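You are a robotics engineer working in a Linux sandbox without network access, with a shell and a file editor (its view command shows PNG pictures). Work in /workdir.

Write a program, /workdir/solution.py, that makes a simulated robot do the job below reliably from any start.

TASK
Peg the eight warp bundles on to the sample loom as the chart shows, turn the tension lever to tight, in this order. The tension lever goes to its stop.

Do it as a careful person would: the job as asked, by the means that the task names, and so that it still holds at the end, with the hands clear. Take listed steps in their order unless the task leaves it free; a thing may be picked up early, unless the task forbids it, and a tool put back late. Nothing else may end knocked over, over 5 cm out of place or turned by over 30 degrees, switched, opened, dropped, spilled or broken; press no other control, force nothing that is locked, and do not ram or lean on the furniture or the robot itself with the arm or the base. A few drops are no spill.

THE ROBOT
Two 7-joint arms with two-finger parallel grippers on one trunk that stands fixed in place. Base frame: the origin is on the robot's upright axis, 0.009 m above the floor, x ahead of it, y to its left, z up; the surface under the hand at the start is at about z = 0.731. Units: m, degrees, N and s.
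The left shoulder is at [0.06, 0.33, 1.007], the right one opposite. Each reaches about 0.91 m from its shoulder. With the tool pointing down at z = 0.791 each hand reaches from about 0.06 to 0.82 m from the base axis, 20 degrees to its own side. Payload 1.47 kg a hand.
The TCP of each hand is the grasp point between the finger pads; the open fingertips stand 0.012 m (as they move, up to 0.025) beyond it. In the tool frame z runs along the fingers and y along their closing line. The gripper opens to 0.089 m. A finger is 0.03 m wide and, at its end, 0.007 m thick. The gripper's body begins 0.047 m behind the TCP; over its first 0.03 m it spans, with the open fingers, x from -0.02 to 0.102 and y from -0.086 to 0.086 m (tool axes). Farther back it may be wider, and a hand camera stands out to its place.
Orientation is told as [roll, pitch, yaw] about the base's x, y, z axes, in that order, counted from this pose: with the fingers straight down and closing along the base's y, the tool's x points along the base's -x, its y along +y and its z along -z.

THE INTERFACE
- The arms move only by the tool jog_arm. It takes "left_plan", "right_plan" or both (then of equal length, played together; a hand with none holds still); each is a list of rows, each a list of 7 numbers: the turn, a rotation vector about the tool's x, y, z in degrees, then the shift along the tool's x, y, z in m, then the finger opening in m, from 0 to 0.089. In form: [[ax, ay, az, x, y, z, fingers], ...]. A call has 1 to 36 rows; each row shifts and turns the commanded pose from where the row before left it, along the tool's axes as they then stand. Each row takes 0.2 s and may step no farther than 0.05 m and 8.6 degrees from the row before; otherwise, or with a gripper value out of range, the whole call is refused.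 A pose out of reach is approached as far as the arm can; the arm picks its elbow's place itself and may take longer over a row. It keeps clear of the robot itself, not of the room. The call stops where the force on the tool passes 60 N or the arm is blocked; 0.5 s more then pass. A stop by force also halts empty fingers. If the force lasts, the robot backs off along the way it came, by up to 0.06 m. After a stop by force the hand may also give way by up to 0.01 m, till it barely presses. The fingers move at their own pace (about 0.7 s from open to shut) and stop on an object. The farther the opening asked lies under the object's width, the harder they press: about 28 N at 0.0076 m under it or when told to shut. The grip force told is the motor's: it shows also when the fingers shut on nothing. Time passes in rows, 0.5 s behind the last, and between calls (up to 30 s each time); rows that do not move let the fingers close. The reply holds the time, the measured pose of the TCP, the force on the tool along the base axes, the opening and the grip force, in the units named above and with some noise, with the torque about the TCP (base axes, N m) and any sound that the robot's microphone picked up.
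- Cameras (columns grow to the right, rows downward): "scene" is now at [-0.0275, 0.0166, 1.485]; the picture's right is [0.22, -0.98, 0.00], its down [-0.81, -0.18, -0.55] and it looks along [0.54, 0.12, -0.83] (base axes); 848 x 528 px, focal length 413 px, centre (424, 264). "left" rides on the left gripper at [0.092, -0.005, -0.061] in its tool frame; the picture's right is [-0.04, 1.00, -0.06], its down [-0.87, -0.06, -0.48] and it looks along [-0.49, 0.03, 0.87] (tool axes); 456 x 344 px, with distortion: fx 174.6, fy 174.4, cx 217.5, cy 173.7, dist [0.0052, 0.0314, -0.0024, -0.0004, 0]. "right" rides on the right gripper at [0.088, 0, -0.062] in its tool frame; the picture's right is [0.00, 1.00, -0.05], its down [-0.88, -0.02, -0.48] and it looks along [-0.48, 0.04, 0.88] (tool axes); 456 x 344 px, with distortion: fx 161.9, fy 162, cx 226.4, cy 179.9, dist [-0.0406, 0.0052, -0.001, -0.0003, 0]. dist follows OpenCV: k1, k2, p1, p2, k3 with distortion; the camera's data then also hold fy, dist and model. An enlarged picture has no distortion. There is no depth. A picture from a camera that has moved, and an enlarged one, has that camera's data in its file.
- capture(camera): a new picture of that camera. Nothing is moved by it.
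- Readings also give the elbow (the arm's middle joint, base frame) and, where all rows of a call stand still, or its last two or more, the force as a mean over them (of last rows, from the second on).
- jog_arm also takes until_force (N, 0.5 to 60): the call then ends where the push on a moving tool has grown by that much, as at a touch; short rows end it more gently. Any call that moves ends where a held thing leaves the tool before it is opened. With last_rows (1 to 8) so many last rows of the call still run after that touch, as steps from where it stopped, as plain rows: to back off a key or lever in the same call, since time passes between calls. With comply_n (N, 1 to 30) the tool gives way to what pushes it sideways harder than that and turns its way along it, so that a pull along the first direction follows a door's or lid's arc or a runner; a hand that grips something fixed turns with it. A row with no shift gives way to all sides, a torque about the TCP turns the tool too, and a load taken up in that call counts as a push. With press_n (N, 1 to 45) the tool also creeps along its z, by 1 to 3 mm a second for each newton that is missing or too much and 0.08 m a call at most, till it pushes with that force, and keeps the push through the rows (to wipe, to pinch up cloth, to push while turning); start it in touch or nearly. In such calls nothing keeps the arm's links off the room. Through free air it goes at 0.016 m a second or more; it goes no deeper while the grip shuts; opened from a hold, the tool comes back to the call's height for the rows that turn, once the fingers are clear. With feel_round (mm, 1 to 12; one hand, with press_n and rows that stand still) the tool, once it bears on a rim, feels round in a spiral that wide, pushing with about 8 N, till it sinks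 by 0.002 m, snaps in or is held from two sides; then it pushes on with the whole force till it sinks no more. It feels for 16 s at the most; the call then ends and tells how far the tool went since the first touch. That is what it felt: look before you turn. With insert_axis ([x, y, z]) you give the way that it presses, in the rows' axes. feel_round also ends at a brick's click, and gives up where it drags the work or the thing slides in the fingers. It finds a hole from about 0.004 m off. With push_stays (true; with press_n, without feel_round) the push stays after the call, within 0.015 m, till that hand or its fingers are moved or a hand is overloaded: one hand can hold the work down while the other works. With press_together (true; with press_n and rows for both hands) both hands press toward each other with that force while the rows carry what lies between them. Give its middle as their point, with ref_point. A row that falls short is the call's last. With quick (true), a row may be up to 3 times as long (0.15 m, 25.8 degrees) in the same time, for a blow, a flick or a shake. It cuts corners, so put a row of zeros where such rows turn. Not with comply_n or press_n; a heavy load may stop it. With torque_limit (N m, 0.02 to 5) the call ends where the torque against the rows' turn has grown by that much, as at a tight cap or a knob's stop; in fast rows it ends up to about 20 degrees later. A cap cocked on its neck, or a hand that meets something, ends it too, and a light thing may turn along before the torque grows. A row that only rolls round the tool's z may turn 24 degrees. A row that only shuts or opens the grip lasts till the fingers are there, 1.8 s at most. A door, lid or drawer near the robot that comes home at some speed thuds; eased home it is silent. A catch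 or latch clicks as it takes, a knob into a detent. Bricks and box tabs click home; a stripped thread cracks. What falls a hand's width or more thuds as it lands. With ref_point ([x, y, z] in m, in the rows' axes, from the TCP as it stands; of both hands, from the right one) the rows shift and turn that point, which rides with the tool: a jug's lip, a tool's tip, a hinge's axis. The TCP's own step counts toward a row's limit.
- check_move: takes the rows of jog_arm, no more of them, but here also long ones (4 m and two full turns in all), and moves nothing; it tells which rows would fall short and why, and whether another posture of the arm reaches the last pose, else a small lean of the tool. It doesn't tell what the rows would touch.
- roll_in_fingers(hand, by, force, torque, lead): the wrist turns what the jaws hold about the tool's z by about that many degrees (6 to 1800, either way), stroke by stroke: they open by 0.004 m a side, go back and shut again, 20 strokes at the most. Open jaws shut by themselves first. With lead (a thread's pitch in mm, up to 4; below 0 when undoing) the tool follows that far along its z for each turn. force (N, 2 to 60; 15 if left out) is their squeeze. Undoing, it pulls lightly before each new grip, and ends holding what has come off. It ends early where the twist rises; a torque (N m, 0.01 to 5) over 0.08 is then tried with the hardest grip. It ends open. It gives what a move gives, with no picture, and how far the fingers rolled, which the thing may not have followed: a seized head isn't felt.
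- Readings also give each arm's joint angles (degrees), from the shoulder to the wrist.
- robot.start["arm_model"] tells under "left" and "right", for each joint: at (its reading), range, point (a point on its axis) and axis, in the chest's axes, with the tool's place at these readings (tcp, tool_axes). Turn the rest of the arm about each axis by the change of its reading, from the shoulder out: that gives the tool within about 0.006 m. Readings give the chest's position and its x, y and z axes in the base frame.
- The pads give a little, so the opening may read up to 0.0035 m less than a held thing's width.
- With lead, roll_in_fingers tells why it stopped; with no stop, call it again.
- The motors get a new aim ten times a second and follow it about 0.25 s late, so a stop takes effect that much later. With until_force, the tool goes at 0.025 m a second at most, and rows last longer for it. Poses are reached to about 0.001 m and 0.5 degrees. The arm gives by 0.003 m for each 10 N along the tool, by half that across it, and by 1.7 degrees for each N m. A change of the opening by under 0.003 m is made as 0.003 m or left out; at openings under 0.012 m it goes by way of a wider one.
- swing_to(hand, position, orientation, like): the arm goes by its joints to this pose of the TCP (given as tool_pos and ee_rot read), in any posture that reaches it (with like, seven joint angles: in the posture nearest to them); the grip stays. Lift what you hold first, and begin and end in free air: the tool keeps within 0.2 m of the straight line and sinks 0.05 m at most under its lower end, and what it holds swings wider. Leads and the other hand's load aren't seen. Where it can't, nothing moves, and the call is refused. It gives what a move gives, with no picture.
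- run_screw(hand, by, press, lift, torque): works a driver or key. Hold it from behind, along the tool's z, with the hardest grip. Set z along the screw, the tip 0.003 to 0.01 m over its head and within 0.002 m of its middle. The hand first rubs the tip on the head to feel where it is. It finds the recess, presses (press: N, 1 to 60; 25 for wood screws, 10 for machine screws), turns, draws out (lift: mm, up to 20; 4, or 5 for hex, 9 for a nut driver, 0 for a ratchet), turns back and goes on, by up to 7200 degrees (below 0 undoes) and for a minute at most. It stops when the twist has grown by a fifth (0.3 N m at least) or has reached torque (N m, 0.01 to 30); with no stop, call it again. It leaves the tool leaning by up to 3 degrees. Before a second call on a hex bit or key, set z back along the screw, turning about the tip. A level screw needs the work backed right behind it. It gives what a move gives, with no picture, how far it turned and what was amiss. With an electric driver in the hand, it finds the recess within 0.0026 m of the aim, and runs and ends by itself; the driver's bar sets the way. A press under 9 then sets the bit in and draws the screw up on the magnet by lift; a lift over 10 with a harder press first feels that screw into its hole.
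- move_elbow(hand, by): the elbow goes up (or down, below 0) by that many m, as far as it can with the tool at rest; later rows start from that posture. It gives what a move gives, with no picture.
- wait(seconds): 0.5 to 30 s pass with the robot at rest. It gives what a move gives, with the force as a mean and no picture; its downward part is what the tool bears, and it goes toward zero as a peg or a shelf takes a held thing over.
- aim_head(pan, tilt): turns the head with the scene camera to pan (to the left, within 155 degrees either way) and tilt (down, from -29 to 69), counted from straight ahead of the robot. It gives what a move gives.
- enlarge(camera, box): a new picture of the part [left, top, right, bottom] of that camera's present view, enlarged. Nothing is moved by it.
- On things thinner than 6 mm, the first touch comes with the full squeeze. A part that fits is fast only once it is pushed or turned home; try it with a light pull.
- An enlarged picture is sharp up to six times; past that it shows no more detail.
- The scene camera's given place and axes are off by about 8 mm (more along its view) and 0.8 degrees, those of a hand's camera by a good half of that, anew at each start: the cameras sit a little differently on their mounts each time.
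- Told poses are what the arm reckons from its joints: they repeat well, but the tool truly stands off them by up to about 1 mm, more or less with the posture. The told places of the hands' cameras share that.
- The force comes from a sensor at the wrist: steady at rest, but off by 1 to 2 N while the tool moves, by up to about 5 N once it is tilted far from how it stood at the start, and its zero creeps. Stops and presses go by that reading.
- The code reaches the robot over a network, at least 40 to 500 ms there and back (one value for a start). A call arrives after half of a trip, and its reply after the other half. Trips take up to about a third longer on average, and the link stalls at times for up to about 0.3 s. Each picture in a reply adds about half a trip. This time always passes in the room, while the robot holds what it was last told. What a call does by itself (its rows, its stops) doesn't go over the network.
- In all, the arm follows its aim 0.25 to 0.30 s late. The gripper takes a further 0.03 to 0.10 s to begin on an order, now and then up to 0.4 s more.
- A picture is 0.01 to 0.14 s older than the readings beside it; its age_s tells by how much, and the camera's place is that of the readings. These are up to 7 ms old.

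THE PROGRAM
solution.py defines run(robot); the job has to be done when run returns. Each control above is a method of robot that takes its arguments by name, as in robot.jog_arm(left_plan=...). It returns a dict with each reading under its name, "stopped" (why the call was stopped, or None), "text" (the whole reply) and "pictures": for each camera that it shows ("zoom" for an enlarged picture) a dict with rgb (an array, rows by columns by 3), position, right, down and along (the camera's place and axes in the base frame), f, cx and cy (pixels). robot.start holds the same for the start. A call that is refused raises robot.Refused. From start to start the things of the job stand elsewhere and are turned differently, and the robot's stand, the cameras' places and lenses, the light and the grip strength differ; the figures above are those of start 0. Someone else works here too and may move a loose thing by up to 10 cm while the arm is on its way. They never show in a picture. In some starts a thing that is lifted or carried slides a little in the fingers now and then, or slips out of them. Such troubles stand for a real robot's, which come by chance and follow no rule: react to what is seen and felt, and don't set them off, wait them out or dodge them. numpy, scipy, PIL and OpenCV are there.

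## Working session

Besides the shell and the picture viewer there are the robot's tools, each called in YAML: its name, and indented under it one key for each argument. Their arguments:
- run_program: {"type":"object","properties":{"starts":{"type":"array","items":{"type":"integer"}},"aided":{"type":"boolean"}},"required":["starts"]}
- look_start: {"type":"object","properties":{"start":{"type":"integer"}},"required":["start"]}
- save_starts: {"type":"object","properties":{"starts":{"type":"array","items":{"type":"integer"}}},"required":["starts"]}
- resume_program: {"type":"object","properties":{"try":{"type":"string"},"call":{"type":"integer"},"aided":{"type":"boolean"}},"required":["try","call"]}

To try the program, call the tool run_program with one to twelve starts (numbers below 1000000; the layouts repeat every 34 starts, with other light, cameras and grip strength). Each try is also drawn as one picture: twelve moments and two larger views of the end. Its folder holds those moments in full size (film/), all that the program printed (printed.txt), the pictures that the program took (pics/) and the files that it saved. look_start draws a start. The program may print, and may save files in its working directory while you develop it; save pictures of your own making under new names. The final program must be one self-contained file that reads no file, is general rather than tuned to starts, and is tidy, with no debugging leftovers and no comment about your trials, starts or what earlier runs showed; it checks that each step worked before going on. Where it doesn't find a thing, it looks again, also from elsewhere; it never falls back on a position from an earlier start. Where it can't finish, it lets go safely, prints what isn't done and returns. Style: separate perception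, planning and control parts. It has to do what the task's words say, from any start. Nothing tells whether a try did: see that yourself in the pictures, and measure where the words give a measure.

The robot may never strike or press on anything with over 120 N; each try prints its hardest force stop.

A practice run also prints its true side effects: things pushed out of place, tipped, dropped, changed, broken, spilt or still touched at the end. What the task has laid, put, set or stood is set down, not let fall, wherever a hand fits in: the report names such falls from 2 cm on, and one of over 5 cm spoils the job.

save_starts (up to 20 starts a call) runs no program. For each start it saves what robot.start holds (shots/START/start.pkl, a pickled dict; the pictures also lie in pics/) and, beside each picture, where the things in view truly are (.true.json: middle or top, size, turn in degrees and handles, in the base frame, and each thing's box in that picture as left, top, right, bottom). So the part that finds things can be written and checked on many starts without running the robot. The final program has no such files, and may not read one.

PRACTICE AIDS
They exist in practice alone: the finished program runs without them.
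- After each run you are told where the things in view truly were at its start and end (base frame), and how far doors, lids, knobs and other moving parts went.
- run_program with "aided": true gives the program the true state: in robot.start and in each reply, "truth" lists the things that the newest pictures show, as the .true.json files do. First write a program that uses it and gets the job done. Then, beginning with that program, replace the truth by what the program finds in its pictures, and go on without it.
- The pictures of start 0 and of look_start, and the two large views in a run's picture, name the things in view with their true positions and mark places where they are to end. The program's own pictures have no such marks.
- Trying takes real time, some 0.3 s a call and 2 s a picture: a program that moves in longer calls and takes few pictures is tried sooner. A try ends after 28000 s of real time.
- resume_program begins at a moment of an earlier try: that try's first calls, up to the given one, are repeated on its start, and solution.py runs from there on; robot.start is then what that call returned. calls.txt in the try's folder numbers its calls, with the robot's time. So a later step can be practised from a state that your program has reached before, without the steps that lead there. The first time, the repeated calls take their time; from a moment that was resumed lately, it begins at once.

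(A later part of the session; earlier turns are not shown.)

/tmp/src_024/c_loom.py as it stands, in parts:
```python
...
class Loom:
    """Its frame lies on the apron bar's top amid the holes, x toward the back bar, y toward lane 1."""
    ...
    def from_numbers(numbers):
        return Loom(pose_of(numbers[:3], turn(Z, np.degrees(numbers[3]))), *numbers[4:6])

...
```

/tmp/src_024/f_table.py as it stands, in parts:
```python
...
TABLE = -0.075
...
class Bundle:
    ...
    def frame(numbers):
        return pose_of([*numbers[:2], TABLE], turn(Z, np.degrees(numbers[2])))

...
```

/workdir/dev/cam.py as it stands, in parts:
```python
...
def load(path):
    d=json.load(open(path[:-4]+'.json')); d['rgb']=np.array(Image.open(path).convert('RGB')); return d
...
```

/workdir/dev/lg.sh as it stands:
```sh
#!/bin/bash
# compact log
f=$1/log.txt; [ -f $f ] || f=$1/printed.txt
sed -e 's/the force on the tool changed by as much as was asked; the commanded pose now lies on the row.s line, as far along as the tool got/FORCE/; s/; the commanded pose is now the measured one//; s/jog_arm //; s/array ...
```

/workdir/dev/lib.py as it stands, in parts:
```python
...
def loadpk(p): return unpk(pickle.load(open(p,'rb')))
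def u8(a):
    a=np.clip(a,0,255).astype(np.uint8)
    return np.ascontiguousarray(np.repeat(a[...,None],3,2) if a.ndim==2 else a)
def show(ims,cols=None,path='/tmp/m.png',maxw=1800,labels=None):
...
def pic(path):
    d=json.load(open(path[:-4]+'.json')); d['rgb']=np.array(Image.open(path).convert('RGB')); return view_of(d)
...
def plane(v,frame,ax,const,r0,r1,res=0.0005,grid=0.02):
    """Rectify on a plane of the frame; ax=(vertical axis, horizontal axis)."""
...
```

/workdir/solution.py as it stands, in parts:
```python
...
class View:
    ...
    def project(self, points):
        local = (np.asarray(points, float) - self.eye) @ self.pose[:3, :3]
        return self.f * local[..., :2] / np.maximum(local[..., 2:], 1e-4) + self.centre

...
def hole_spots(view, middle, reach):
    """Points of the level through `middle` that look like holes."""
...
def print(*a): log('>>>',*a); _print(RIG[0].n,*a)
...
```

run_program:
  starts: [3,13,15,5,16,17,18,19,20,21,22,23]

```text
start 3: the program ran to its end; ended at 1686 s after 994 calls; force stops 0; side effects: none; picture: runs/024_start3/film.png
truly, at the start (base frame, m): warp bundle middle [0.582, 0.537, 0.753]; warp peg middle [0.622, 0.478, 0.758], turned -19.0 degrees; warp peg middle [0.587, 0.612, 0.752], turned -1.0 degrees; warp bundle middle [0.574, -0.279, 0.752]; warp peg middle [0.511, -0.353, 0.752], turned -91.0 degrees; warp peg middle [0.662, -0.291, 0.757], turned -43.0 degrees; warp bundle middle [0.598, 0.526, 0.758]; warp peg middle [0.491, 0.473, 0.758], turned 112.0 degrees; warp peg middle [0.697, 0.582, 0.752], turned -155.0 degrees; warp bundle middle [0.77, -0.003, 0.752]; warp peg middle [0.745, -0.01, 0.757], turned 31.0 degrees; warp peg middle [0.774, 0.053, 0.752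], turned 170.0 degrees; warp bundle middle [0.397, 0.485, 0.759]; warp peg middle [0.368, 0.544, 0.752], turned 99.0 degrees; warp peg middle [0.364, 0.497, 0.752], turned 2.0 degrees; warp bundle middle [0.483, -0.281, 0.755]
truly, at the end (base frame, m): warp bundle middle [0.56, 0.245, 0.822]; warp peg middle [0.441, 0.236, 0.83], turned 170.0 degrees; warp peg middle [0.679, 0.254, 0.83], turned 173.0 degrees; warp bundle middle [0.562, 0.215, 0.821]; warp peg middle [0.682, 0.224, 0.829], turned 169.0 degrees; warp peg middle [0.443, 0.206, 0.83], turned -70.0 degrees; warp bundle middle [0.565, 0.185, 0.82]; warp peg middle [0.684, 0.194, 0.829], turned 111.0 degrees; warp peg middle [0.445, 0.176, 0.829], turned -43.0 degrees; warp bundle middle [0.567, 0.155, 0.821]; warp peg middle [0.686, 0.164, 0.829], turned 165.0 degrees; warp peg middle [0.448, 0.147, 0.829], turned 143.0 degrees; warp bundle middle [0.569, 0.126, 0.822]; warp peg middle [0.688, 0.134, 0.83], turned 55.0 degrees; warp peg middle [0.45, 0.117, 0.83], turned -119.0 degrees; warp bundle middle [0.571, 0.096, 0.821]
994 All bundles are pegged on and the lever is at tight.

start 13: the program ran to its end; ended at 296 s after 193 calls; force stops 0; side effects: none; picture: runs/024_start13/film.png
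truly, at the start (base frame, m): warp bundle middle [0.562, 0.319, 0.741]; warp peg middle [0.62, 0.248, 0.74], turned -1.0 degrees; warp peg middle [0.59, 0.383, 0.74], turned 158.0 degrees; warp bundle middle [0.397, -0.298, 0.739]; warp peg middle [0.402, -0.38, 0.74], turned 177.0 degrees; warp peg middle [0.368, -0.265, 0.75], turned -79.0 degrees; warp bundle middle [0.477, 0.523, 0.745]; warp peg middle [0.359, 0.52, 0.746], turned -33.0 degrees; warp peg middle [0.586, 0.542, 0.74], turned -124.0 degrees; warp bundle middle [0.468, -0.126, 0.741]; warp peg middle [0.506, -0.113, 0.746], turned -121.0 degrees; warp peg middle [0.434, -0.092, 0.742], turned 130.0 degrees; warp bundle middle [0.541, 0.601, 0.738]; warp peg middle [0.48, 0.622, 0.74], turned 74.0 degrees; warp peg middle [0.562, 0.609, 0.74], turned 169.0 degrees; warp bundle middle [0.455, -0.345, 0.735]
truly, at the end (base frame, m): warp bundle middle [0.562, 0.319, 0.741]; warp peg middle [0.62, 0.248, 0.74], turned -1.0 degrees; warp peg middle [0.59, 0.383, 0.74], turned 158.0 degrees; warp bundle middle [0.397, -0.298, 0.739]; warp peg middle [0.402, -0.38, 0.74], turned 177.0 degrees; warp peg middle [0.368, -0.265, 0.75], turned -79.0 degrees; warp bundle middle [0.477, 0.523, 0.745]; warp peg middle [0.359, 0.52, 0.746], turned -33.0 degrees; warp peg middle [0.586, 0.542, 0.74], turned -124.0 degrees; warp bundle middle [0.468, -0.126, 0.741]; warp peg middle [0.506, -0.113, 0.746], turned -121.0 degrees; warp peg middle [0.434, -0.092, 0.742], turned 130.0 degrees; warp bundle middle [0.541, 0.601, 0.738]; warp peg middle [0.48, 0.622, 0.74], turned 74.0 degrees; warp peg middle [0.562, 0.609, 0.74], turned 169.0 degrees; warp bundle middle [0.455, -0.345, 0.735]
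21 Setback: the right arm was stopped on its way.
44 Setback: the right arm was stopped on its way.
67 Setback: the right arm was stopped on its way.
90 Setback: the right arm was stopped on its way.
113 Setback: the right arm was stopped on its way.
136 Setback: the right arm was stopped on its way.
159 Setback: the right arm was stopped on its way.
182 Setback: the right arm was stopped on its way.
185 Not done: lanes 1, 2, 3, 4, 5, 6, 7, 8 are not pegged on.
185 Not done: the lever is not at tight.

start 15: the program ran to its end; ended at 1547 s after 818 calls; force stops 0; side effects: none; picture: runs/024_start15/film.png
truly, at the start (base frame, m): warp bundle middle [0.6, 0.511, 0.744]; warp peg middle [0.568, 0.429, 0.747], turned 54.0 degrees; warp peg middle [0.627, 0.615, 0.741], turned 65.0 degrees; warp bundle middle [0.565, -0.241, 0.742]; warp peg middle [0.551, -0.138, 0.747], turned 156.0 degrees; warp peg middle [0.518, -0.338, 0.741], turned -118.0 degrees; warp bundle middle [0.605, 0.473, 0.747]; warp peg middle [0.697, 0.424, 0.741], turned -18.0 degrees; warp peg middle [0.512, 0.522, 0.747], turned 176.0 degrees; warp bundle middle [0.65, -0.196, 0.746]; warp peg middle [0.54, -0.212, 0.747], turned -130.0 degrees; warp peg middle [0.758, -0.19, 0.741], turned -49.0 degrees; warp bundle middle [0.391, 0.511, 0.747]; warp peg middle [0.39, 0.596, 0.741], turned 98.0 degrees; warp peg middle [0.366, 0.491, 0.741], turned 63.0 degrees; warp bundle middle [0.613, -0.311, 0.738]
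truly, at the end (base frame, m): warp bundle middle [0.553, 0.249, 0.809]; warp peg middle [0.434, 0.24, 0.818], turned 167.0 degrees; warp peg middle [0.672, 0.258, 0.818], turned 140.0 degrees; warp bundle middle [0.556, 0.219, 0.809]; warp peg middle [0.675, 0.229, 0.818], turned 126.0 degrees; warp peg middle [0.437, 0.21, 0.818], turned -6.0 degrees; warp bundle middle [0.558, 0.189, 0.81]; warp peg middle [0.439, 0.18, 0.818], turned -41.0 degrees; warp peg middle [0.677, 0.199, 0.818], turned -12.0 degrees; warp bundle middle [0.56, 0.159, 0.81]; warp peg middle [0.441, 0.15, 0.819], turned -109.0 degrees; warp peg middle [0.68, 0.169, 0.819], turned 68.0 degrees; warp bundle middle [0.563, 0.129, 0.81]; warp peg middle [0.682, 0.139, 0.818], turned 114.0 degrees; warp peg middle [0.444, 0.12, 0.818], turned -171.0 degrees; warp bundle middle [0.565, 0.1, 0.81]
818 All bundles are pegged on and the lever is at tight.

start 5: the program ran to its end; ended at 1724 s after 991 calls; force stops 0; side effects: none; picture: runs/024_start5/film.png
truly, at the start (base frame, m): warp bundle middle [0.595, 0.366, 0.745]; warp peg middle [0.483, 0.38, 0.746], turned -145.0 degrees; warp peg middle [0.702, 0.355, 0.74], turned 61.0 degrees; warp bundle middle [0.513, -0.21, 0.74]; warp peg middle [0.519, -0.091, 0.74], turned 143.0 degrees; warp peg middle [0.514, -0.328, 0.747], turned -59.0 degrees; warp bundle middle [0.605, 0.48, 0.745]; warp peg middle [0.512, 0.498, 0.746], turned 139.0 degrees; warp peg middle [0.702, 0.473, 0.74], turned -168.0 degrees; warp bundle middle [0.641, -0.322, 0.737]; warp peg middle [0.65, -0.315, 0.74], turned 33.0 degrees; warp peg middle [0.655, -0.279, 0.74], turned 168.0 degrees; warp bundle middle [0.458, 0.521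, 0.743]; warp peg middle [0.512, 0.591, 0.74], turned -7.0 degrees; warp peg middle [0.38, 0.494, 0.74], turned -79.0 degrees; warp bundle middle [0.468, -0.377, 0.734]
truly, at the end (base frame, m): warp bundle middle [0.515, 0.208, 0.809]; warp peg middle [0.634, 0.194, 0.816], turned 69.0 degrees; warp peg middle [0.396, 0.222, 0.816], turned 70.0 degrees; warp bundle middle [0.512, 0.179, 0.808]; warp peg middle [0.393, 0.192, 0.817], turned -50.0 degrees; warp peg middle [0.63, 0.165, 0.816], turned 65.0 degrees; warp bundle middle [0.508, 0.149, 0.808]; warp peg middle [0.627, 0.135, 0.817], turned 29.0 degrees; warp peg middle [0.389, 0.162, 0.816], turned 154.0 degrees; warp bundle middle [0.504, 0.119, 0.809]; warp peg middle [0.386, 0.133, 0.816], turned 14.0 degrees; warp peg middle [0.623, 0.105, 0.816], turned -42.0 degrees; warp bundle middle [0.501, 0.089, 0.808]; warp peg middle [0.382, 0.103, 0.817], turned -114.0 degrees; warp peg middle [0.62, 0.075, 0.816], turned 27.0 degrees; warp bundle middle [0.498, 0.059, 0.808]
991 All bundles are pegged on and the lever is at tight.

start 16: the program ran to its end; ended at 1621 s after 1065 calls; force stops 0; side effects: none; picture: runs/024_start16/film.png
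truly, at the start (base frame, m): warp bundle middle [0.614, 0.391, 0.762]; warp peg middle [0.505, 0.388, 0.762], turned -171.0 degrees; warp peg middle [0.72, 0.406, 0.755], turned 25.0 degrees; warp bundle middle [0.534, -0.241, 0.756]; warp peg middle [0.462, -0.278, 0.761], turned -80.0 degrees; warp peg middle [0.578, -0.174, 0.761], turned 23.0 degrees; warp bundle middle [0.651, 0.472, 0.762]; warp peg middle [0.646, 0.567, 0.755], turned -21.0 degrees; warp peg middle [0.705, 0.372, 0.755], turned 1.0 degrees; warp bundle middle [0.66, -0.371, 0.75]; warp peg middle [0.659, -0.412, 0.755], turned -170.0 degrees; warp peg middle [0.607, -0.377, 0.755], turned -37.0 degrees; warp bundle middle [0.394, 0.513, 0.757]; warp peg middle [0.406, 0.602, 0.755], turned 129.0 degrees; warp peg middle [0.386, 0.481, 0.759], turned 148.0 degrees; warp bundle middle [0.588, -0.308, 0.755]
truly, at the end (base frame, m): warp bundle middle [0.542, 0.219, 0.824]; warp peg middle [0.662, 0.217, 0.832], turned -134.0 degrees; warp peg middle [0.423, 0.221, 0.832], turned 109.0 degrees; warp bundle middle [0.542, 0.189, 0.824]; warp peg middle [0.662, 0.187, 0.832], turned 54.0 degrees; warp peg middle [0.422, 0.191, 0.832], turned 103.0 degrees; warp bundle middle [0.541, 0.159, 0.824]; warp peg middle [0.661, 0.157, 0.832], turned 30.0 degrees; warp peg middle [0.422, 0.161, 0.832], turned -177.0 degrees; warp bundle middle [0.541, 0.129, 0.824]; warp peg middle [0.421, 0.131, 0.832], turned -47.0 degrees; warp peg middle [0.661, 0.127, 0.832], turned 135.0 degrees; warp bundle middle [0.54, 0.099, 0.825]; warp peg middle [0.66, 0.097, 0.832], turned 134.0 degrees; warp peg middle [0.421, 0.101, 0.833], turned 15.0 degrees; warp bundle middle [0.54, 0.069, 0.823]
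1065 All bundles are pegged on and the lever is at tight.

start 17: the program ran to its end; ended at 1848 s after 1056 calls; force stops 0; side effects: none; picture: runs/024_start17/film.png
truly, at the start (base frame, m): warp bundle middle [0.528, 0.303, 0.755]; warp peg middle [0.422, 0.292, 0.756], turned 140.0 degrees; warp peg middle [0.617, 0.255, 0.75], turned 174.0 degrees; warp bundle middle [0.513, -0.311, 0.75]; warp peg middle [0.464, -0.365, 0.756], turned 62.0 degrees; warp peg middle [0.603, -0.293, 0.756], turned 32.0 degrees; warp bundle middle [0.47, 0.452, 0.749]; warp peg middle [0.484, 0.43, 0.756], turned -14.0 degrees; warp peg middle [0.442, 0.545, 0.75], turned 179.0 degrees; warp bundle middle [0.484, -0.173, 0.747]; warp peg middle [0.538, -0.122, 0.75], turned 84.0 degrees; warp peg middle [0.415, -0.188, 0.757], turned -99.0 degrees; warp bundle middle [0.372, 0.344, 0.751]; warp peg middle [0.41, 0.332, 0.756], turned -136.0 degrees; warp peg middle [0.387, 0.384, 0.756], turned -140.0 degrees; warp bundle middle [0.613, -0.384, 0.748]
truly, at the end (base frame, m): warp bundle middle [0.479, 0.146, 0.818]; warp peg middle [0.36, 0.134, 0.827], turned 110.0 degrees; warp peg middle [0.598, 0.159, 0.826], turned -128.0 degrees; warp bundle middle [0.482, 0.116, 0.818]; warp peg middle [0.601, 0.129, 0.827], turned 21.0 degrees; warp peg middle [0.363, 0.104, 0.826], turned -41.0 degrees; warp bundle middle [0.485, 0.086, 0.82]; warp peg middle [0.604, 0.099, 0.828], turned -170.0 degrees; warp peg middle [0.367, 0.074, 0.826], turned -104.0 degrees; warp bundle middle [0.489, 0.057, 0.819]; warp peg middle [0.607, 0.069, 0.827], turned 55.0 degrees; warp peg middle [0.37, 0.044, 0.827], turned 63.0 degrees; warp bundle middle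 [0.492, 0.027, 0.818]; warp peg middle [0.373, 0.014, 0.826], turned -12.0 degrees; warp peg middle [0.611, 0.039, 0.826], turned -128.0 degrees; warp bundle middle [0.495, -0.003, 0.818]
698 Setback: the hanging peg is not to be seen.
1056 All bundles are pegged on and the lever is at tight.

start 18: the program ran to its end; ended at 72 s after 50 calls; force stops 0; side effects: none; picture: runs/024_start18/film.png
truly, at the start (base frame, m): warp bundle middle [0.473, 0.627, 0.748]; warp peg middle [0.499, 0.655, 0.75], turned 106.0 degrees; warp peg middle [0.421, 0.651, 0.75], turned -140.0 degrees; warp bundle middle [0.582, -0.015, 0.747]; warp peg middle [0.51, -0.013, 0.75], turned 104.0 degrees; warp peg middle [0.665, -0.006, 0.75], turned 4.0 degrees; warp bundle middle [0.446, 0.633, 0.747]; warp peg middle [0.329, 0.615, 0.75], turned -164.0 degrees; warp peg middle [0.553, 0.669, 0.75], turned 40.0 degrees; warp bundle middle [0.438, -0.171, 0.756]; warp peg middle [0.502, -0.149, 0.757], turned 3.0 degrees; warp peg middle [0.344, -0.208, 0.751], turned -173.0 degrees; warp bundle middle [0.447, 0.356, 0.745]; warp peg middle [0.348, 0.341, 0.75], turned -94.0 degrees; warp peg middle [0.514, 0.382, 0.75], turned -175.0 degrees; warp bundle middle [0.421, -0.281, 0.753]
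truly, at the end (base frame, m): warp bundle middle [0.473, 0.627, 0.748]; warp peg middle [0.499, 0.655, 0.75], turned 106.0 degrees; warp peg middle [0.421, 0.651, 0.75], turned -140.0 degrees; warp bundle middle [0.582, -0.015, 0.747]; warp peg middle [0.51, -0.013, 0.75], turned 104.0 degrees; warp peg middle [0.665, -0.006, 0.75], turned 4.0 degrees; warp bundle middle [0.446, 0.633, 0.747]; warp peg middle [0.329, 0.615, 0.75], turned -164.0 degrees; warp peg middle [0.553, 0.669, 0.75], turned 40.0 degrees; warp bundle middle [0.438, -0.171, 0.756]; warp peg middle [0.502, -0.149, 0.757], turned 3.0 degrees; warp peg middle [0.344, -0.208, 0.751], turned -173.0 degrees; warp bundle middle [0.447, 0.356, 0.745]; warp peg middle [0.348, 0.341, 0.75], turned -94.0 degrees; warp peg middle [0.514, 0.382, 0.75], turned -175.0 degrees; warp bundle middle [0.421, -0.281, 0.753]
5 Setback: the left hand cannot reach [ 0.46 -0.16  1.09].
11 Setback: the left hand cannot reach [ 0.46 -0.16  1.09].
17 Setback: the left hand cannot reach [ 0.46 -0.16  1.09].
23 Setback: the left hand cannot reach [ 0.46 -0.16  1.09].
29 Setback: the left hand cannot reach [ 0.46 -0.16  1.09].
35 Setback: the left hand cannot reach [ 0.46 -0.16  1.09].
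41 Setback: the left hand cannot reach [ 0.46 -0.16  1.09].
47 Setback: the left hand cannot reach [ 0.46 -0.16  1.09].
50 Not done: lanes 1, 2, 3, 4, 5, 6, 7, 8 are not pegged on.
50 Not done: the lever is not at tight.

start 19: the program ran to its end; ended at 1638 s after 880 calls; force stops 0; side effects: none; picture: runs/024_start19/film.png
truly, at the start (base frame, m): warp bundle middle [0.325, 0.397, 0.747]; warp peg middle [0.262, 0.399, 0.743], turned 14.0 degrees; warp peg middle [0.296, 0.44, 0.743], turned 107.0 degrees; warp bundle middle [0.49, -0.396, 0.752]; warp peg middle [0.394, -0.428, 0.749], turned 90.0 degrees; warp peg middle [0.598, -0.414, 0.743], turned 33.0 degrees; warp bundle middle [0.503, 0.352, 0.749]; warp peg middle [0.413, 0.383, 0.749], turned 99.0 degrees; warp peg middle [0.605, 0.343, 0.743], turned 105.0 degrees; warp bundle middle [0.439, -0.38, 0.745]; warp peg middle [0.391, -0.395, 0.749], turned -135.0 degrees; warp peg middle [0.484, -0.459, 0.748], turned -155.0 degrees; warp bundle middle [0.366, 0.218, 0.747]; warp peg middle [0.272, 0.203, 0.743], turned 7.0 degrees; warp peg middle [0.4, 0.256, 0.749], turned 113.0 degrees; warp bundle middle [0.617, -0.543, 0.738]
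truly, at the end (base frame, m): warp bundle middle [0.429, 0.084, 0.812]; warp peg middle [0.31, 0.087, 0.82], turned -107.0 degrees; warp peg middle [0.549, 0.08, 0.82], turned -56.0 degrees; warp bundle middle [0.428, 0.054, 0.812]; warp peg middle [0.309, 0.057, 0.821], turned -67.0 degrees; warp peg middle [0.548, 0.05, 0.82], turned -170.0 degrees; warp bundle middle [0.428, 0.024, 0.812]; warp peg middle [0.547, 0.02, 0.82], turned -25.0 degrees; warp peg middle [0.308, 0.027, 0.82], turned 120.0 degrees; warp bundle middle [0.427, -0.006, 0.812]; warp peg middle [0.546, -0.01, 0.82], turned 16.0 degrees; warp peg middle [0.307, -0.003, 0.821], turned -77.0 degrees; warp bundle middle [0.426, -0.036, 0.812]; warp peg middle [0.306, -0.033, 0.82], turned -109.0 degrees; warp peg middle [0.546, -0.04, 0.82], turned 48.0 degrees; warp bundle middle [0.425, -0.066, 0.813]
880 All bundles are pegged on and the lever is at tight.

start 20: the program ran to its end; ended at 71 s after 50 calls; force stops 0; side effects: none; picture: runs/024_start20/film.png
truly, at the start (base frame, m): warp bundle middle [0.507, 0.327, 0.744]; warp peg middle [0.434, 0.335, 0.743], turned -108.0 degrees; warp peg middle [0.587, 0.328, 0.743], turned 117.0 degrees; warp bundle middle [0.602, -0.034, 0.74]; warp peg middle [0.643, -0.034, 0.743], turned -111.0 degrees; warp peg middle [0.589, -0.074, 0.749], turned 175.0 degrees; warp bundle middle [0.476, 0.61, 0.741]; warp peg middle [0.441, 0.523, 0.749], turned 41.0 degrees; warp peg middle [0.567, 0.665, 0.743], turned 43.0 degrees; warp bundle middle [0.556, -0.172, 0.749]; warp peg middle [0.443, -0.188, 0.749], turned 32.0 degrees; warp peg middle [0.662, -0.182, 0.743], turned -78.0 degrees; warp bundle middle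 [0.509, 0.353, 0.738]; warp peg middle [0.391, 0.358, 0.743], turned 158.0 degrees; warp peg middle [0.629, 0.361, 0.743], turned -74.0 degrees; warp bundle middle [0.379, -0.204, 0.754]
truly, at the end (base frame, m): warp bundle middle [0.507, 0.327, 0.744]; warp peg middle [0.434, 0.335, 0.743], turned -108.0 degrees; warp peg middle [0.587, 0.328, 0.743], turned 117.0 degrees; warp bundle middle [0.602, -0.034, 0.74]; warp peg middle [0.643, -0.034, 0.743], turned -111.0 degrees; warp peg middle [0.589, -0.074, 0.749], turned 175.0 degrees; warp bundle middle [0.476, 0.61, 0.741]; warp peg middle [0.441, 0.523, 0.749], turned 41.0 degrees; warp peg middle [0.567, 0.665, 0.743], turned 43.0 degrees; warp bundle middle [0.556, -0.172, 0.749]; warp peg middle [0.443, -0.188, 0.749], turned 32.0 degrees; warp peg middle [0.662, -0.182, 0.743], turned -78.0 degrees; warp bundle middle [0.509, 0.353, 0.738]; warp peg middle [0.391, 0.358, 0.743], turned 158.0 degrees; warp peg middle [0.629, 0.361, 0.743], turned -74.0 degrees; warp bundle middle [0.379, -0.204, 0.754]
5 Setback: the left hand cannot reach [ 0.46 -0.17  1.08].
11 Setback: the left hand cannot reach [ 0.46 -0.17  1.08].
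17 Setback: the left hand cannot reach [ 0.46 -0.17  1.08].
23 Setback: the left hand cannot reach [ 0.46 -0.17  1.08].
29 Setback: the left hand cannot reach [ 0.46 -0.17  1.08].
35 Setback: the left hand cannot reach [ 0.46 -0.17  1.08].
41 Setback: the left hand cannot reach [ 0.46 -0.17  1.08].
47 Setback: the left hand cannot reach [ 0.46 -0.17  1.08].
50 Not done: lanes 1, 2, 3, 4, 5, 6, 7, 8 are not pegged on.
50 Not done: the lever is not at tight.

start 21: the program ran to its end; ended at 1423 s after 847 calls; force stops 0; side effects: none; picture: runs/024_start21/film.png
truly, at the start (base frame, m): warp bundle middle [0.46, 0.373, 0.744]; warp peg middle [0.467, 0.428, 0.748], turned -9.0 degrees; warp peg middle [0.492, 0.39, 0.748], turned 148.0 degrees; warp bundle middle [0.588, -0.312, 0.748]; warp peg middle [0.477, -0.316, 0.748], turned 133.0 degrees; warp peg middle [0.685, -0.265, 0.742], turned -103.0 degrees; warp bundle middle [0.443, 0.576, 0.737]; warp peg middle [0.456, 0.556, 0.742], turned -54.0 degrees; warp peg middle [0.473, 0.595, 0.743], turned -92.0 degrees; warp bundle middle [0.552, -0.162, 0.744]; warp peg middle [0.489, -0.1, 0.742], turned 86.0 degrees; warp peg middle [0.623, -0.134, 0.742], turned 80.0 degrees; warp bundle middle [0.593, 0.412, 0.749]; warp peg middle [0.611, 0.313, 0.742], turned -171.0 degrees; warp peg middle [0.613, 0.521, 0.742], turned 75.0 degrees; warp bundle middle [0.523, -0.33, 0.742]
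truly, at the end (base frame, m): warp bundle middle [0.474, 0.171, 0.811]; warp peg middle [0.593, 0.183, 0.82], turned -71.0 degrees; warp peg middle [0.355, 0.159, 0.82], turned -24.0 degrees; warp bundle middle [0.477, 0.141, 0.81]; warp peg middle [0.358, 0.129, 0.819], turned -70.0 degrees; warp peg middle [0.596, 0.153, 0.819], turned -9.0 degrees; warp bundle middle [0.48, 0.111, 0.813]; warp peg middle [0.599, 0.123, 0.82], turned -38.0 degrees; warp peg middle [0.361, 0.1, 0.819], turned 170.0 degrees; warp bundle middle [0.483, 0.081, 0.811]; warp peg middle [0.602, 0.093, 0.82], turned -39.0 degrees; warp peg middle [0.364, 0.07, 0.82], turned -158.0 degrees; warp bundle middle [0.486, 0.052, 0.811]; warp peg middle [0.367, 0.04, 0.82], turned 51.0 degrees; warp peg middle [0.605, 0.063, 0.819], turned 114.0 degrees; warp bundle middle [0.489, 0.022, 0.811]
300 Setback: the hand was stopped above the bundle.
688 Setback: the hand was stopped above the bundle.
722 Setback: the fingers did not get hold.
847 All bundles are pegged on and the lever is at tight.

start 22: the program ran to its end; ended at 1522 s after 958 calls; force stops 0; side effects: none; picture: runs/024_start22/film.png
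truly, at the start (base frame, m): warp bundle middle [0.54, 0.398, 0.762]; warp peg middle [0.425, 0.415, 0.763], turned 90.0 degrees; warp peg middle [0.657, 0.395, 0.757], turned -56.0 degrees; warp bundle middle [0.522, -0.244, 0.762]; warp peg middle [0.456, -0.272, 0.763], turned -119.0 degrees; warp peg middle [0.619, -0.239, 0.757], turned 172.0 degrees; warp bundle middle [0.484, 0.555, 0.757]; warp peg middle [0.543, 0.565, 0.761], turned 154.0 degrees; warp peg middle [0.484, 0.595, 0.757], turned 96.0 degrees; warp bundle middle [0.517, -0.166, 0.762]; warp peg middle [0.418, -0.2, 0.763], turned -58.0 degrees; warp peg middle [0.617, -0.186, 0.757], turned -10.0 degrees; warp bundle middle [0.403, 0.429, 0.762]; warp peg middle [0.298, 0.418, 0.757], turned 9.0 degrees; warp peg middle [0.501, 0.443, 0.763], turned 61.0 degrees; warp bundle middle [0.546, -0.118, 0.76]
truly, at the end (base frame, m): warp bundle middle [0.467, 0.234, 0.825]; warp peg middle [0.587, 0.231, 0.833], turned 59.0 degrees; warp peg middle [0.347, 0.237, 0.833], turned 26.0 degrees; warp bundle middle [0.466, 0.204, 0.825]; warp peg middle [0.347, 0.207, 0.833], turned -50.0 degrees; warp peg middle [0.586, 0.201, 0.833], turned 23.0 degrees; warp bundle middle [0.466, 0.174, 0.826]; warp peg middle [0.346, 0.177, 0.833], turned 73.0 degrees; warp peg middle [0.585, 0.171, 0.834], turned 177.0 degrees; warp bundle middle [0.465, 0.144, 0.825]; warp peg middle [0.345, 0.147, 0.834], turned -10.0 degrees; warp peg middle [0.584, 0.141, 0.834], turned -75.0 degrees; warp bundle middle [0.464, 0.114, 0.826]; warp peg middle [0.345, 0.117, 0.833], turned -164.0 degrees; warp peg middle [0.584, 0.111, 0.835], turned 110.0 degrees; warp bundle middle [0.463, 0.084, 0.825]
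958 All bundles are pegged on and the lever is at tight.

start 23: the program ran to its end; ended at 1398 s after 904 calls; force stops 0; side effects: none; picture: runs/024_start23/film.png
truly, at the start (base frame, m): warp bundle middle [0.585, 0.316, 0.749]; warp peg middle [0.509, 0.268, 0.745], turned -160.0 degrees; warp peg middle [0.684, 0.327, 0.745], turned 173.0 degrees; warp bundle middle [0.524, -0.338, 0.75]; warp peg middle [0.408, -0.306, 0.751], turned 61.0 degrees; warp peg middle [0.632, -0.378, 0.745], turned 163.0 degrees; warp bundle middle [0.552, 0.499, 0.744]; warp peg middle [0.556, 0.517, 0.748], turned 40.0 degrees; warp peg middle [0.576, 0.551, 0.745], turned 108.0 degrees; warp bundle middle [0.534, -0.266, 0.75]; warp peg middle [0.435, -0.252, 0.751], turned 129.0 degrees; warp peg middle [0.641, -0.243, 0.745], turned 172.0 degrees; warp bundle middle [0.513, 0.269, 0.74]; warp peg middle [0.436, 0.26, 0.745], turned 147.0 degrees; warp peg middle [0.591, 0.255, 0.745], turned -92.0 degrees; warp bundle middle [0.42, -0.288, 0.751]
truly, at the end (base frame, m): warp bundle middle [0.502, 0.184, 0.814]; warp peg middle [0.621, 0.178, 0.823], turned 30.0 degrees; warp peg middle [0.382, 0.19, 0.822], turned -108.0 degrees; warp bundle middle [0.5, 0.154, 0.814]; warp peg middle [0.381, 0.16, 0.822], turned 132.0 degrees; warp peg middle [0.62, 0.148, 0.822], turned -21.0 degrees; warp bundle middle [0.499, 0.124, 0.814]; warp peg middle [0.618, 0.118, 0.822], turned 12.0 degrees; warp peg middle [0.379, 0.13, 0.822], turned 163.0 degrees; warp bundle middle [0.497, 0.094, 0.814]; warp peg middle [0.378, 0.1, 0.822], turned -19.0 degrees; warp peg middle [0.617, 0.088, 0.822], turned -78.0 degrees; warp bundle middle [0.496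, 0.064, 0.815]; warp peg middle [0.615, 0.058, 0.822], turned -82.0 degrees; warp peg middle [0.376, 0.07, 0.823], turned -19.0 degrees; warp bundle middle [0.494, 0.034, 0.814]
904 All bundles are pegged on and the lever is at tight.
```

```bash
cd /workdir; bash dev/lg.sh runs/024_start13 | head -3 | cut -c1-400; bash dev/lg.sh runs/024_start21 | grep -B3 ">>> Set" | cut -c1-260;  bash dev/lg.sh runs/024_start17 | grep -B22 -A4 ">>> Set" | cut -c1-200; ls runs/024_start18/pics | head -5
```

```text
[21 t=39] ! astray measure_loom right [-0.0024 -0.0086 0.0075] [ 0.8577 -2.197 3.2474] [ 69.1 16.1 10.3 115.5 -57. 63.7 113.5] t: 38.8|left_tool_pos: [0.4199, 0.4403, 1.1002]|left_ee_rot: [0.1, 0.1, -60.0]|left_force: [-0.1, 0.1, -0.4]|left_torque: [-0.01, -0.01, 0.0]|left_gripper_width: 0.0889|left_grip_force: 0.1|left_joint
[21 t=39] >>> Setback: the right arm was stopped on its way.
[44 t=76] ! astray measure_loom right [-0.0024 -0.0072 0.0058] [ 0.5515 -1.6042 2.7507] [ 69.3 16.9 9.8 114.9 -57.5 64.1 113.5] t: 75.7|left_tool_pos: [0.4202, 0.4397, 1.1002]|left_ee_rot: [0.2, -0.1, -60.2]|left_force: [0.0, -0.2, -0.2]|left_torque: [0.04, -0.02, -0.01]|left_gripper_width: 0.0889|left_grip_force: 0.1|left_joi
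[298 t=522] survey {6: (2, 58, '')}
[298 t=522] CHOOSE lane 2 HEAD 1.27 [ 0.1427 0.5201 -0.0413] [ 0.07 -0.41 -0.91]
[300 t=539] ! approach row 14 (left hand): the arm was blocked [] [(0.0335, ([ 0. , -0.6, -0.1])), (0.0889, ([-0.6, 0.2, -0.1]))]
[300 t=539] >>> Setback: the hand was stopped above the bundle.
--
[687 t=1178] survey {2: (2, 42, '')}
[687 t=1178] CHOOSE lane 2 END 2.43 [ 0.1526 0.5257 -0.0428] [ 0.31 -0.44 -0.84]
[688 t=1190] ! approach row 18 (left hand): the arm was blocked [] [(0.0581, ([-0.5, -0.7, 0.5])), (0.0889, ([-0.9, 0.4, -0.6]))]
[688 t=1190] >>> Setback: the hand was stopped above the bundle.
--
[709 t=1207] CHOOSE lane 2 CORD 3.38 [ 0.0921 0.4781 -0.0493] [ 0. 0. -1.]
[717 t=1228] felt True [ 0.1 0.8 13.4] [-1.8 0.7 8.3]
[720 t=1231] LET GO pinch 0.0 [0.2 0. 1.5]
[722 t=1232] >>> Setback: the fingers did not get hold.
[653 t=1169] seek seek 0.64 [ 0.4881 -0.178 1.39 ] [-0.06 0.42 0.9 ] gap 12.1
[655 t=1173] seek seek 0.61 [ 0.4985 -0.1825 1.3868] [0.07 0.22 0.97] gap 14.4
[657 t=1177] seek seek 0.69 [ 0.488 -0.1779 1.3895] [-0.06 0.43 0.9 ] gap 15.6
[659 t=1181] seek seek 0.68 [ 0.4904 -0.1745 1.3857] [0.03 0.44 0.9 ] gap 11.3
[661 t=1185] seek seek 0.76 [ 0.4879 -0.1797 1.3865] [-0.05 0.47 0.88] gap 20.8
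[663 t=1188] seek seek 0.65 [ 0.4883 -0.1843 1.3902] [-0.05 -0.01 1. ] gap 6.1
[665 t=1192] seek seek 0.64 [ 0.4877 -0.1788 1.3932] [-0.06 0.37 0.93] gap 10.9
[667 t=1196] seek seek 0.62 [ 0.4883 -0.184 1.39 ] [-0.05 0. 1. ] gap 6.6
[669 t=1201] seek seek 0.64 [ 0.4883 -0.1843 1.3904] [-0.05 -0.01 1. ] gap 1.6
[674 t=1208] LET GO catch 0.0 [ 0.1 0. -0.7]
[677 t=1212] catch right 0.06 length 0.136 [ -2. -4. -18. 107. 84. 109. 76.]
[679 t=1215] seek seek 0.44 [ 0.489 -0.1432 1.4105] [0.01 0.5 0.86] gap 53.2
[681 t=1219] seek seek 0.65 [ 0.501 -0.1401 1.4434] [-0. 0.7 0.71] gap 40.7
[682 t=1219] seek seek 0.55 [ 0.5022 -0.1575 1.4657] [0.06 0.34 0.94] gap 37.3
[684 t=1224] seek seek 0.54 [ 0.5031 -0.1522 1.4672] [0.09 0.43 0.9 ] gap 11.5
[686 t=1228] seek seek 0.54 [ 0.4935 -0.0923 1.54 ] [-0.01 -0.03 1. ] gap 61.2
[688 t=1233] seek seek 0.43 [ 0.4889 -0.1462 1.4075] [0.01 0.5 0.86] gap 52.6
[690 t=1237] seek seek 0.55 [ 0.5049 -0.1364 1.4851] [0.1 0.45 0.89] gap 62.0
[692 t=1241] seek seek 0.53 [ 0.4936 -0.0925 1.5409] [-0.01 -0.01 1. ] gap 61.4
[694 t=1245] seek seek 0.44 [ 0.4889 -0.1453 1.4084] [0.01 0.51 0.86] gap 53.0
[696 t=1249] seek seek 0.54 [ 0.5012 -0.1429 1.4483] [-0. 0.53 0.85] gap 39.0
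[698 t=1253] seek seek 0.53 [ 0.4936 -0.0923 1.5415] [-0.01 0.02 1. ] gap 62.0
[698 t=1253] >>> Setback: the hanging peg is not to be seen.
[704 t=1276] ! lay_down row 9 (left hand): FORCE [] [(0.0157, ([-0.8, -0.9, 2.6])), (0.0887, ([ 0.7, 0.2, -0.2]))]
[706 t=1281] laid down [-0.0143 0.4958 0.1752]
[718 t=1291] survey {}
[726 t=1302] survey {2: (2, 56, ''), 4: (2, 56, ''), 7: (2, 57, '')}
000_left.json
000_left.png
000_right.json
000_right.png
000_scene.json
```

```bash
cd /workdir && sed -n 1,112p src/c_loom.py
```

```text
# ======================================================================================
# Perception: the loom
# ======================================================================================

LANES = 8
APRON, BACK = 0, 1
HOLE_RADIUS = 0.005
USUAL_PITCH = 0.03
ROUGH_BAR_HEIGHT = 0.80


@dataclass
class Loom:
    """Its frame lies on the apron bar's top amid the holes, x toward the back bar, y toward lane 1."""
    frame: np.ndarray
    pitch: float
    span: float

    @staticmethod
    def from_numbers(numbers):
        return Loom(pose_of(numbers[:3], turn(Z, np.degrees(numbers[3]))), *numbers[4:6])

    def numbers(self):
        return np.r_[self.frame[:3, 3], np.radians(self.yaw), self.pitch, self.span]

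    @property
    def yaw(self):
        return heading(self.frame[:3, 0])

    @property
    def holes(self):
        """Indexed by bar and lane."""
        across = np.outer((LANES - 1) / 2 - np.arange(LANES), Y) * self.pitch
        return apply(self.frame, np.stack([across, across + self.span * X]))

    def point(self, x, y, z):
        return apply(self.frame, [x, y, z])

    def local(self, points):
        return apply(inverse(self.frame), points)


def centre_hole(view, guess):
    """The middle of the round hole near this point, on the point's level; None if there is none.

    A hole's bush may mirror the light, so it is told from the wood by any change of colour.
    """
    angles = np.linspace(0.0, 2 * np.pi, 32, endpoint=False)
    spokes = np.column_stack([np.cos(angles), np.sin(angles), 0 * angles])
    radii = np.linspace(0.001, 0.0075, 53)
    terms = np.column_stack([spokes[:, :2], np.ones(len(spokes))])
    for _ in range(3):
        if not view.shows(guess + radii[-1] * spokes).all():
            return None
        rgb = view.colours(guess + spokes[:, None] * radii[:, None])
        change = norm(rgb - np.median(rgb[:, -6:], (0, 1)))
        contrast = np.median(change[:, :12])
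        wood = (change < 0.5 * contrast) & (radii > 0.002)
        wood[:, -1] = True
        edge = radii[wood.argmax(1)]
        fit = np.linalg.lstsq(terms, edge, rcond=None)[0]
        guess = guess + [fit[0], fit[1], 0.0]
    is_round = np.std(edge - terms @ fit) < 0.0004 and abs(fit[2] - HOLE_RADIUS) < 0.0012
    return guess if is_round and contrast > 15 else None


def hole_spots(view, middle, reach):
    """Points of the level through `middle` that look like holes."""
    ticks = np.arange(-reach, reach, 0.001)
    points = middle + lattice(ticks, ticks, [0.0])[:, :, 0]
    rgb = view.colours(points)
    greyness = cv2.morphologyEx(blur(rgb[..., 0] - rgb[..., 2], 1.0), cv2.MORPH_BLACKHAT, disc(7.5))
    spots = [centre_hole(view, points[i, j]) for i, j in peaks(blur(greyness, 2.0) * view.shows(points), 9, 10.0)[:250]]
    return np.array([spot for spot in spots if spot is not None]).reshape(-1, 3)


def find_loom(view, middle):
    """The loom as two parallel rows of eight evenly spaced holes; None if they are not in view."""
    spots = hole_spots(view, middle, 0.36)
    if len(spots) < 2 * LANES - 2:
        return None
    tree = cKDTree(spots)
    rows = []
    for left, right in itertools.permutations(spots, 2):
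        if 0.17 < norm(left - right) < 0.26 and abs(wrap(heading(left - right) - 90.0)) < 50.0:
            hits = np.sum(tree.query(np.linspace(left, right, LANES))[0] < 0.002)
            if hits >= LANES - 1:
                rows.append((hits, (left + right) / 2, left - right))
    best, most = None, 0
    for (hits, apron, across), (more_hits, back, _) in itertools.permutations(rows, 2):
        frame = pose_of(apron, turn(Z, heading(across) - 90.0))
        span, offset, _ = apply(inverse(frame), back)
        if 0.17 < span < 0.29 and abs(offset) < 0.012 and hits + more_hits > most:
            scale = USUAL_PITCH * (LANES - 1) / norm(across)
            frame[:3, 3] = view.eye + scale * (apron - view.eye)
            best, most = Loom(frame, USUAL_PITCH, scale * span), hits + more_hits
    return best


def sight_holes(view, loom):
    """Pairs of a hole's flat index and its pixel, for the holes found near where they should be."""
    spots = hole_spots(view, loom.holes.mean((0, 1)), 0.19)
    if len(spots) < 4:
        return []
    tree, found = cKDTree(spots), []
    for bar, row in enumerate(loom.holes):
        offsets = [d for d in (spots[:, None] - row).reshape(-1, 3) if norm(d) < 0.025] + [np.zeros(3)]
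        offset = max(offsets, key=lambda d: np.sum(tree.query(row + d)[0] < 0.009) - 30 * norm(d))
        gaps, nearest = tree.query(row + offset)
        if np.sum(gaps < 0.011) >= 3:
            found += [(bar * LANES + lane, view.project(spots[nearest[lane]])) for lane in np.flatnonzero(gaps < 0.011)]
    return found
```

```bash
cd /workdir && rm -f /tmp/m.png; ls runs/024_start18/pics | sed -n 7,12p; python3 - <<'EOF'
exec(open('dev/lib.py').read())
ims=[]
for s in (18,20):
    for f in sorted(glob.glob(f'runs/024_start{s}/pics/*zoom*.png'))[:2]:
        v=pic(f); im=u8(v.rgb); m=np.array([0.5,0.08,0.8]); sp=hole_spots(v,m,0.36)
        for q in v.project(sp): cv2.circle(im,tuple(int(x) for x in q),7,(0,255,0),1)
        print(s,len(sp),im.shape); ims.append(im)
show(ims,2,maxw=1500)
EOF
bash dev/lg.sh runs/024_start13 | head -1 | cut -c1-100; sed -n 17,24p runs/024_start13/calls.txt; grep -n "settle_at" -A6 solution.py | head -30
```

```text
005_zoom.json
005_zoom.png
007_zoom.json
007_zoom.png
012_zoom.json
012_zoom.png
18 20 (347, 456, 3)
18 16 (347, 456, 3)
20 21 (347, 456, 3)
20 19 (347, 456, 3)
[21 t=39] ! astray measure_loom right [-0.0024 -0.0086 0.0075] [ 0.8577 -2.197 3.2474] [ 69.1 16.1 1
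17 33.4 s swing_to
18 33.5 s enlarge
19 35.5 s swing_to
20 35.5 s enlarge
21 38.8 s jog_arm
22 39.6 s jog_arm
23 40.9 s jog_arm
24 43.4 s swing_to
1361:            arrived = self.arrived(reply) or not reply["stopped"] and self.settle_at(goal)
1362-        if not arrived:
1363-            raise Trouble(f"the {self.name} arm was stopped on its way")
1364-
1365:    def settle_at(self, goal):
1366-        self.rig.wait(1.0)
1367-        self.aim = self.pose
1368-        return self.move(goal)
1369-
1370-    def carry(self, goal):
1371-        """Go steadily, with the wrist on a straight line and the tool turning the way round that the joints allow."""
```

View /tmp/m.png

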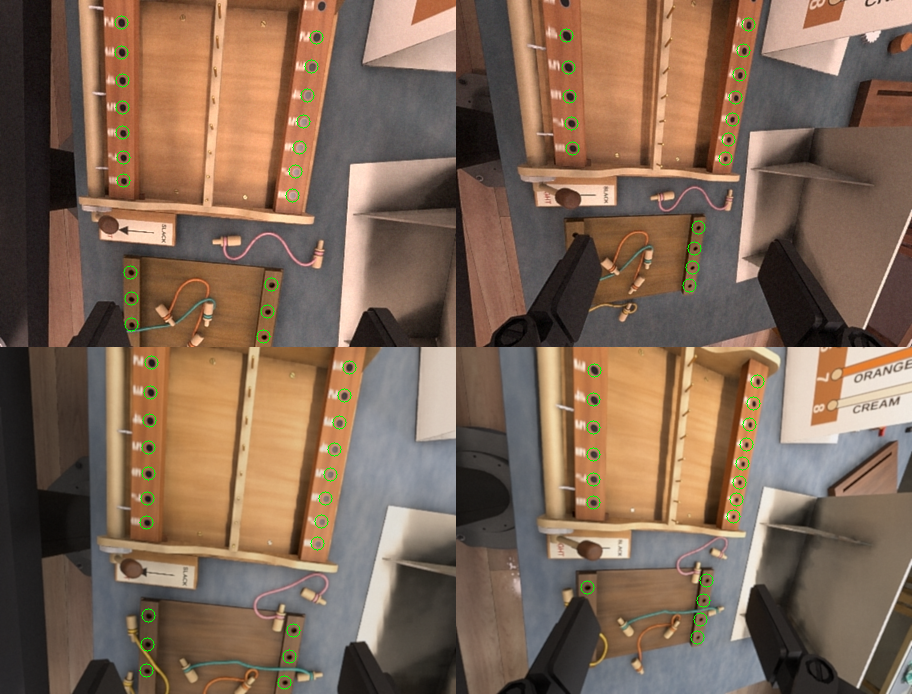

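```bash
cd /workdir && rm -f /tmp/m.png; sed -n '297,304p;686,692p' runs/024_start21/calls.txt | tr '\n' ';'; ls runs/024_start21/film; python3 - <<'EOF'
exec(open('dev/lib.py').read())
im=Image.open('runs/024_start21/film.png'); print(im.size)
fs=sorted(glob.glob('runs/024_start21/film/*'))
ims=[np.array(Image.open(f).convert('RGB').resize((800,520))) for f in (fs[0],fs[-1],'runs/024_start21/pics/000_scene.png')]
v=loadpk('runs/024_start21/d_0687_survey.pkl')[0]; ims.append(cv2.resize(u8(v.rgb),(680,520),interpolation=cv2.INTER_AREA))
show(ims,2)
EOF
```

```text
297 522.2 s enlarge;298 522.3 s enlarge;299 535.9 s swing_to;300 539.2 s jog_arm;301 540.0 s jog_arm;302 540.9 s jog_arm;303 541.9 s jog_arm;304 543.5 s jog_arm;686 1178.7 s enlarge;687 1178.8 s enlarge;688 1190.4 s jog_arm;689 1191.2 s jog_arm;690 1192.4 s jog_arm;691 1193.2 s jog_arm;692 1194.0 s jog_arm;00_0s.png
01_36s.png
02_105s.png
03_162s.png
04_229s.png
05_338s.png
06_428s.png
07_609s.png
08_839s.png
09_1052s.png
10_1233s.png
11_1423s.png
(1280, 1000)
```

View /tmp/m.png

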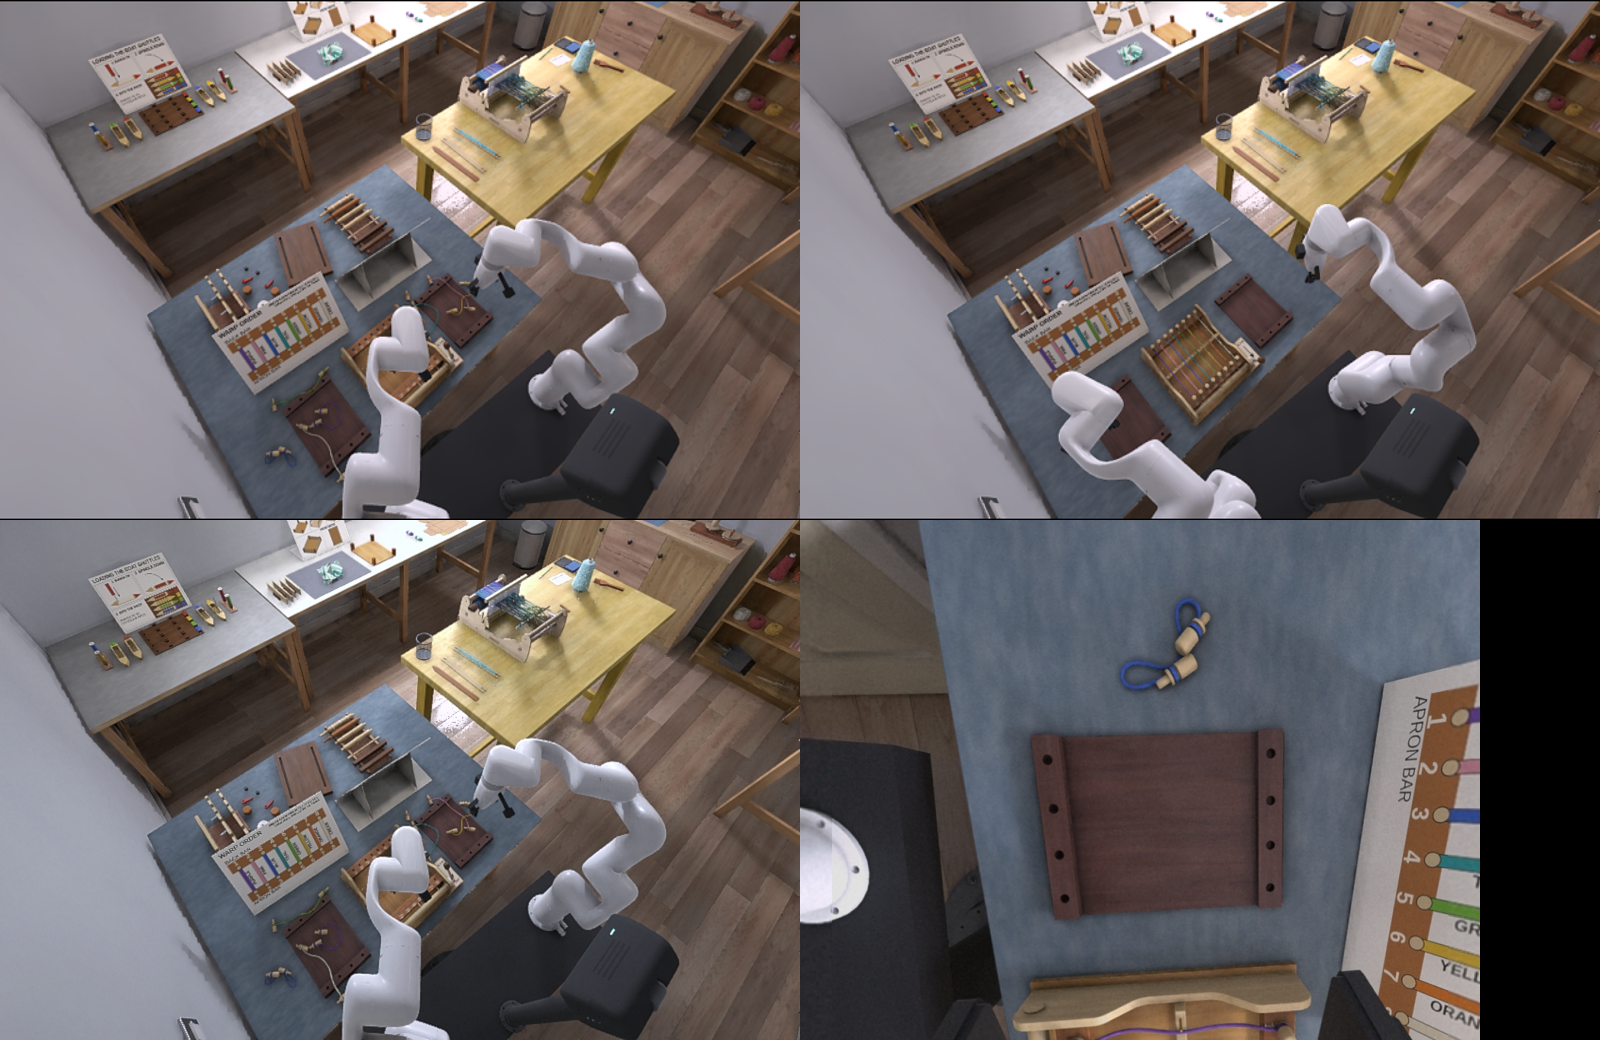

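```bash
cd /workdir && rm -f /tmp/m.png; python3 - <<'EOF'
exec(open('dev/lib.py').read())
ims=[];lab=[]
for run in ['021_start%d'%s for s in (0,1,4,7,10,11,12,14)]+['024_start%d'%s for s in (3,5,15,16,17,19,21,22,23)]+['019_start%d'%s for s in (2,6,8,9)]:
    loom=Loom.from_numbers(pickle.load(open(glob.glob(f'runs/{run}/d_*_loom.pkl')[0],'rb'))[0])
    v=pic(f'runs/{run}/pics/000_scene.png')
    ims.append(plane(v,loom.frame,(0,1),TABLE,(-0.15,0.45),(0.35,1.0),0.0026,0.1)); lab.append(run[9:]+' y%.2f yaw%.0f'%(loom.frame[1,3],loom.yaw))
show(ims,7,labels=['      \n'*0+l for l in lab])
EOF
```

```text
(no output)
```

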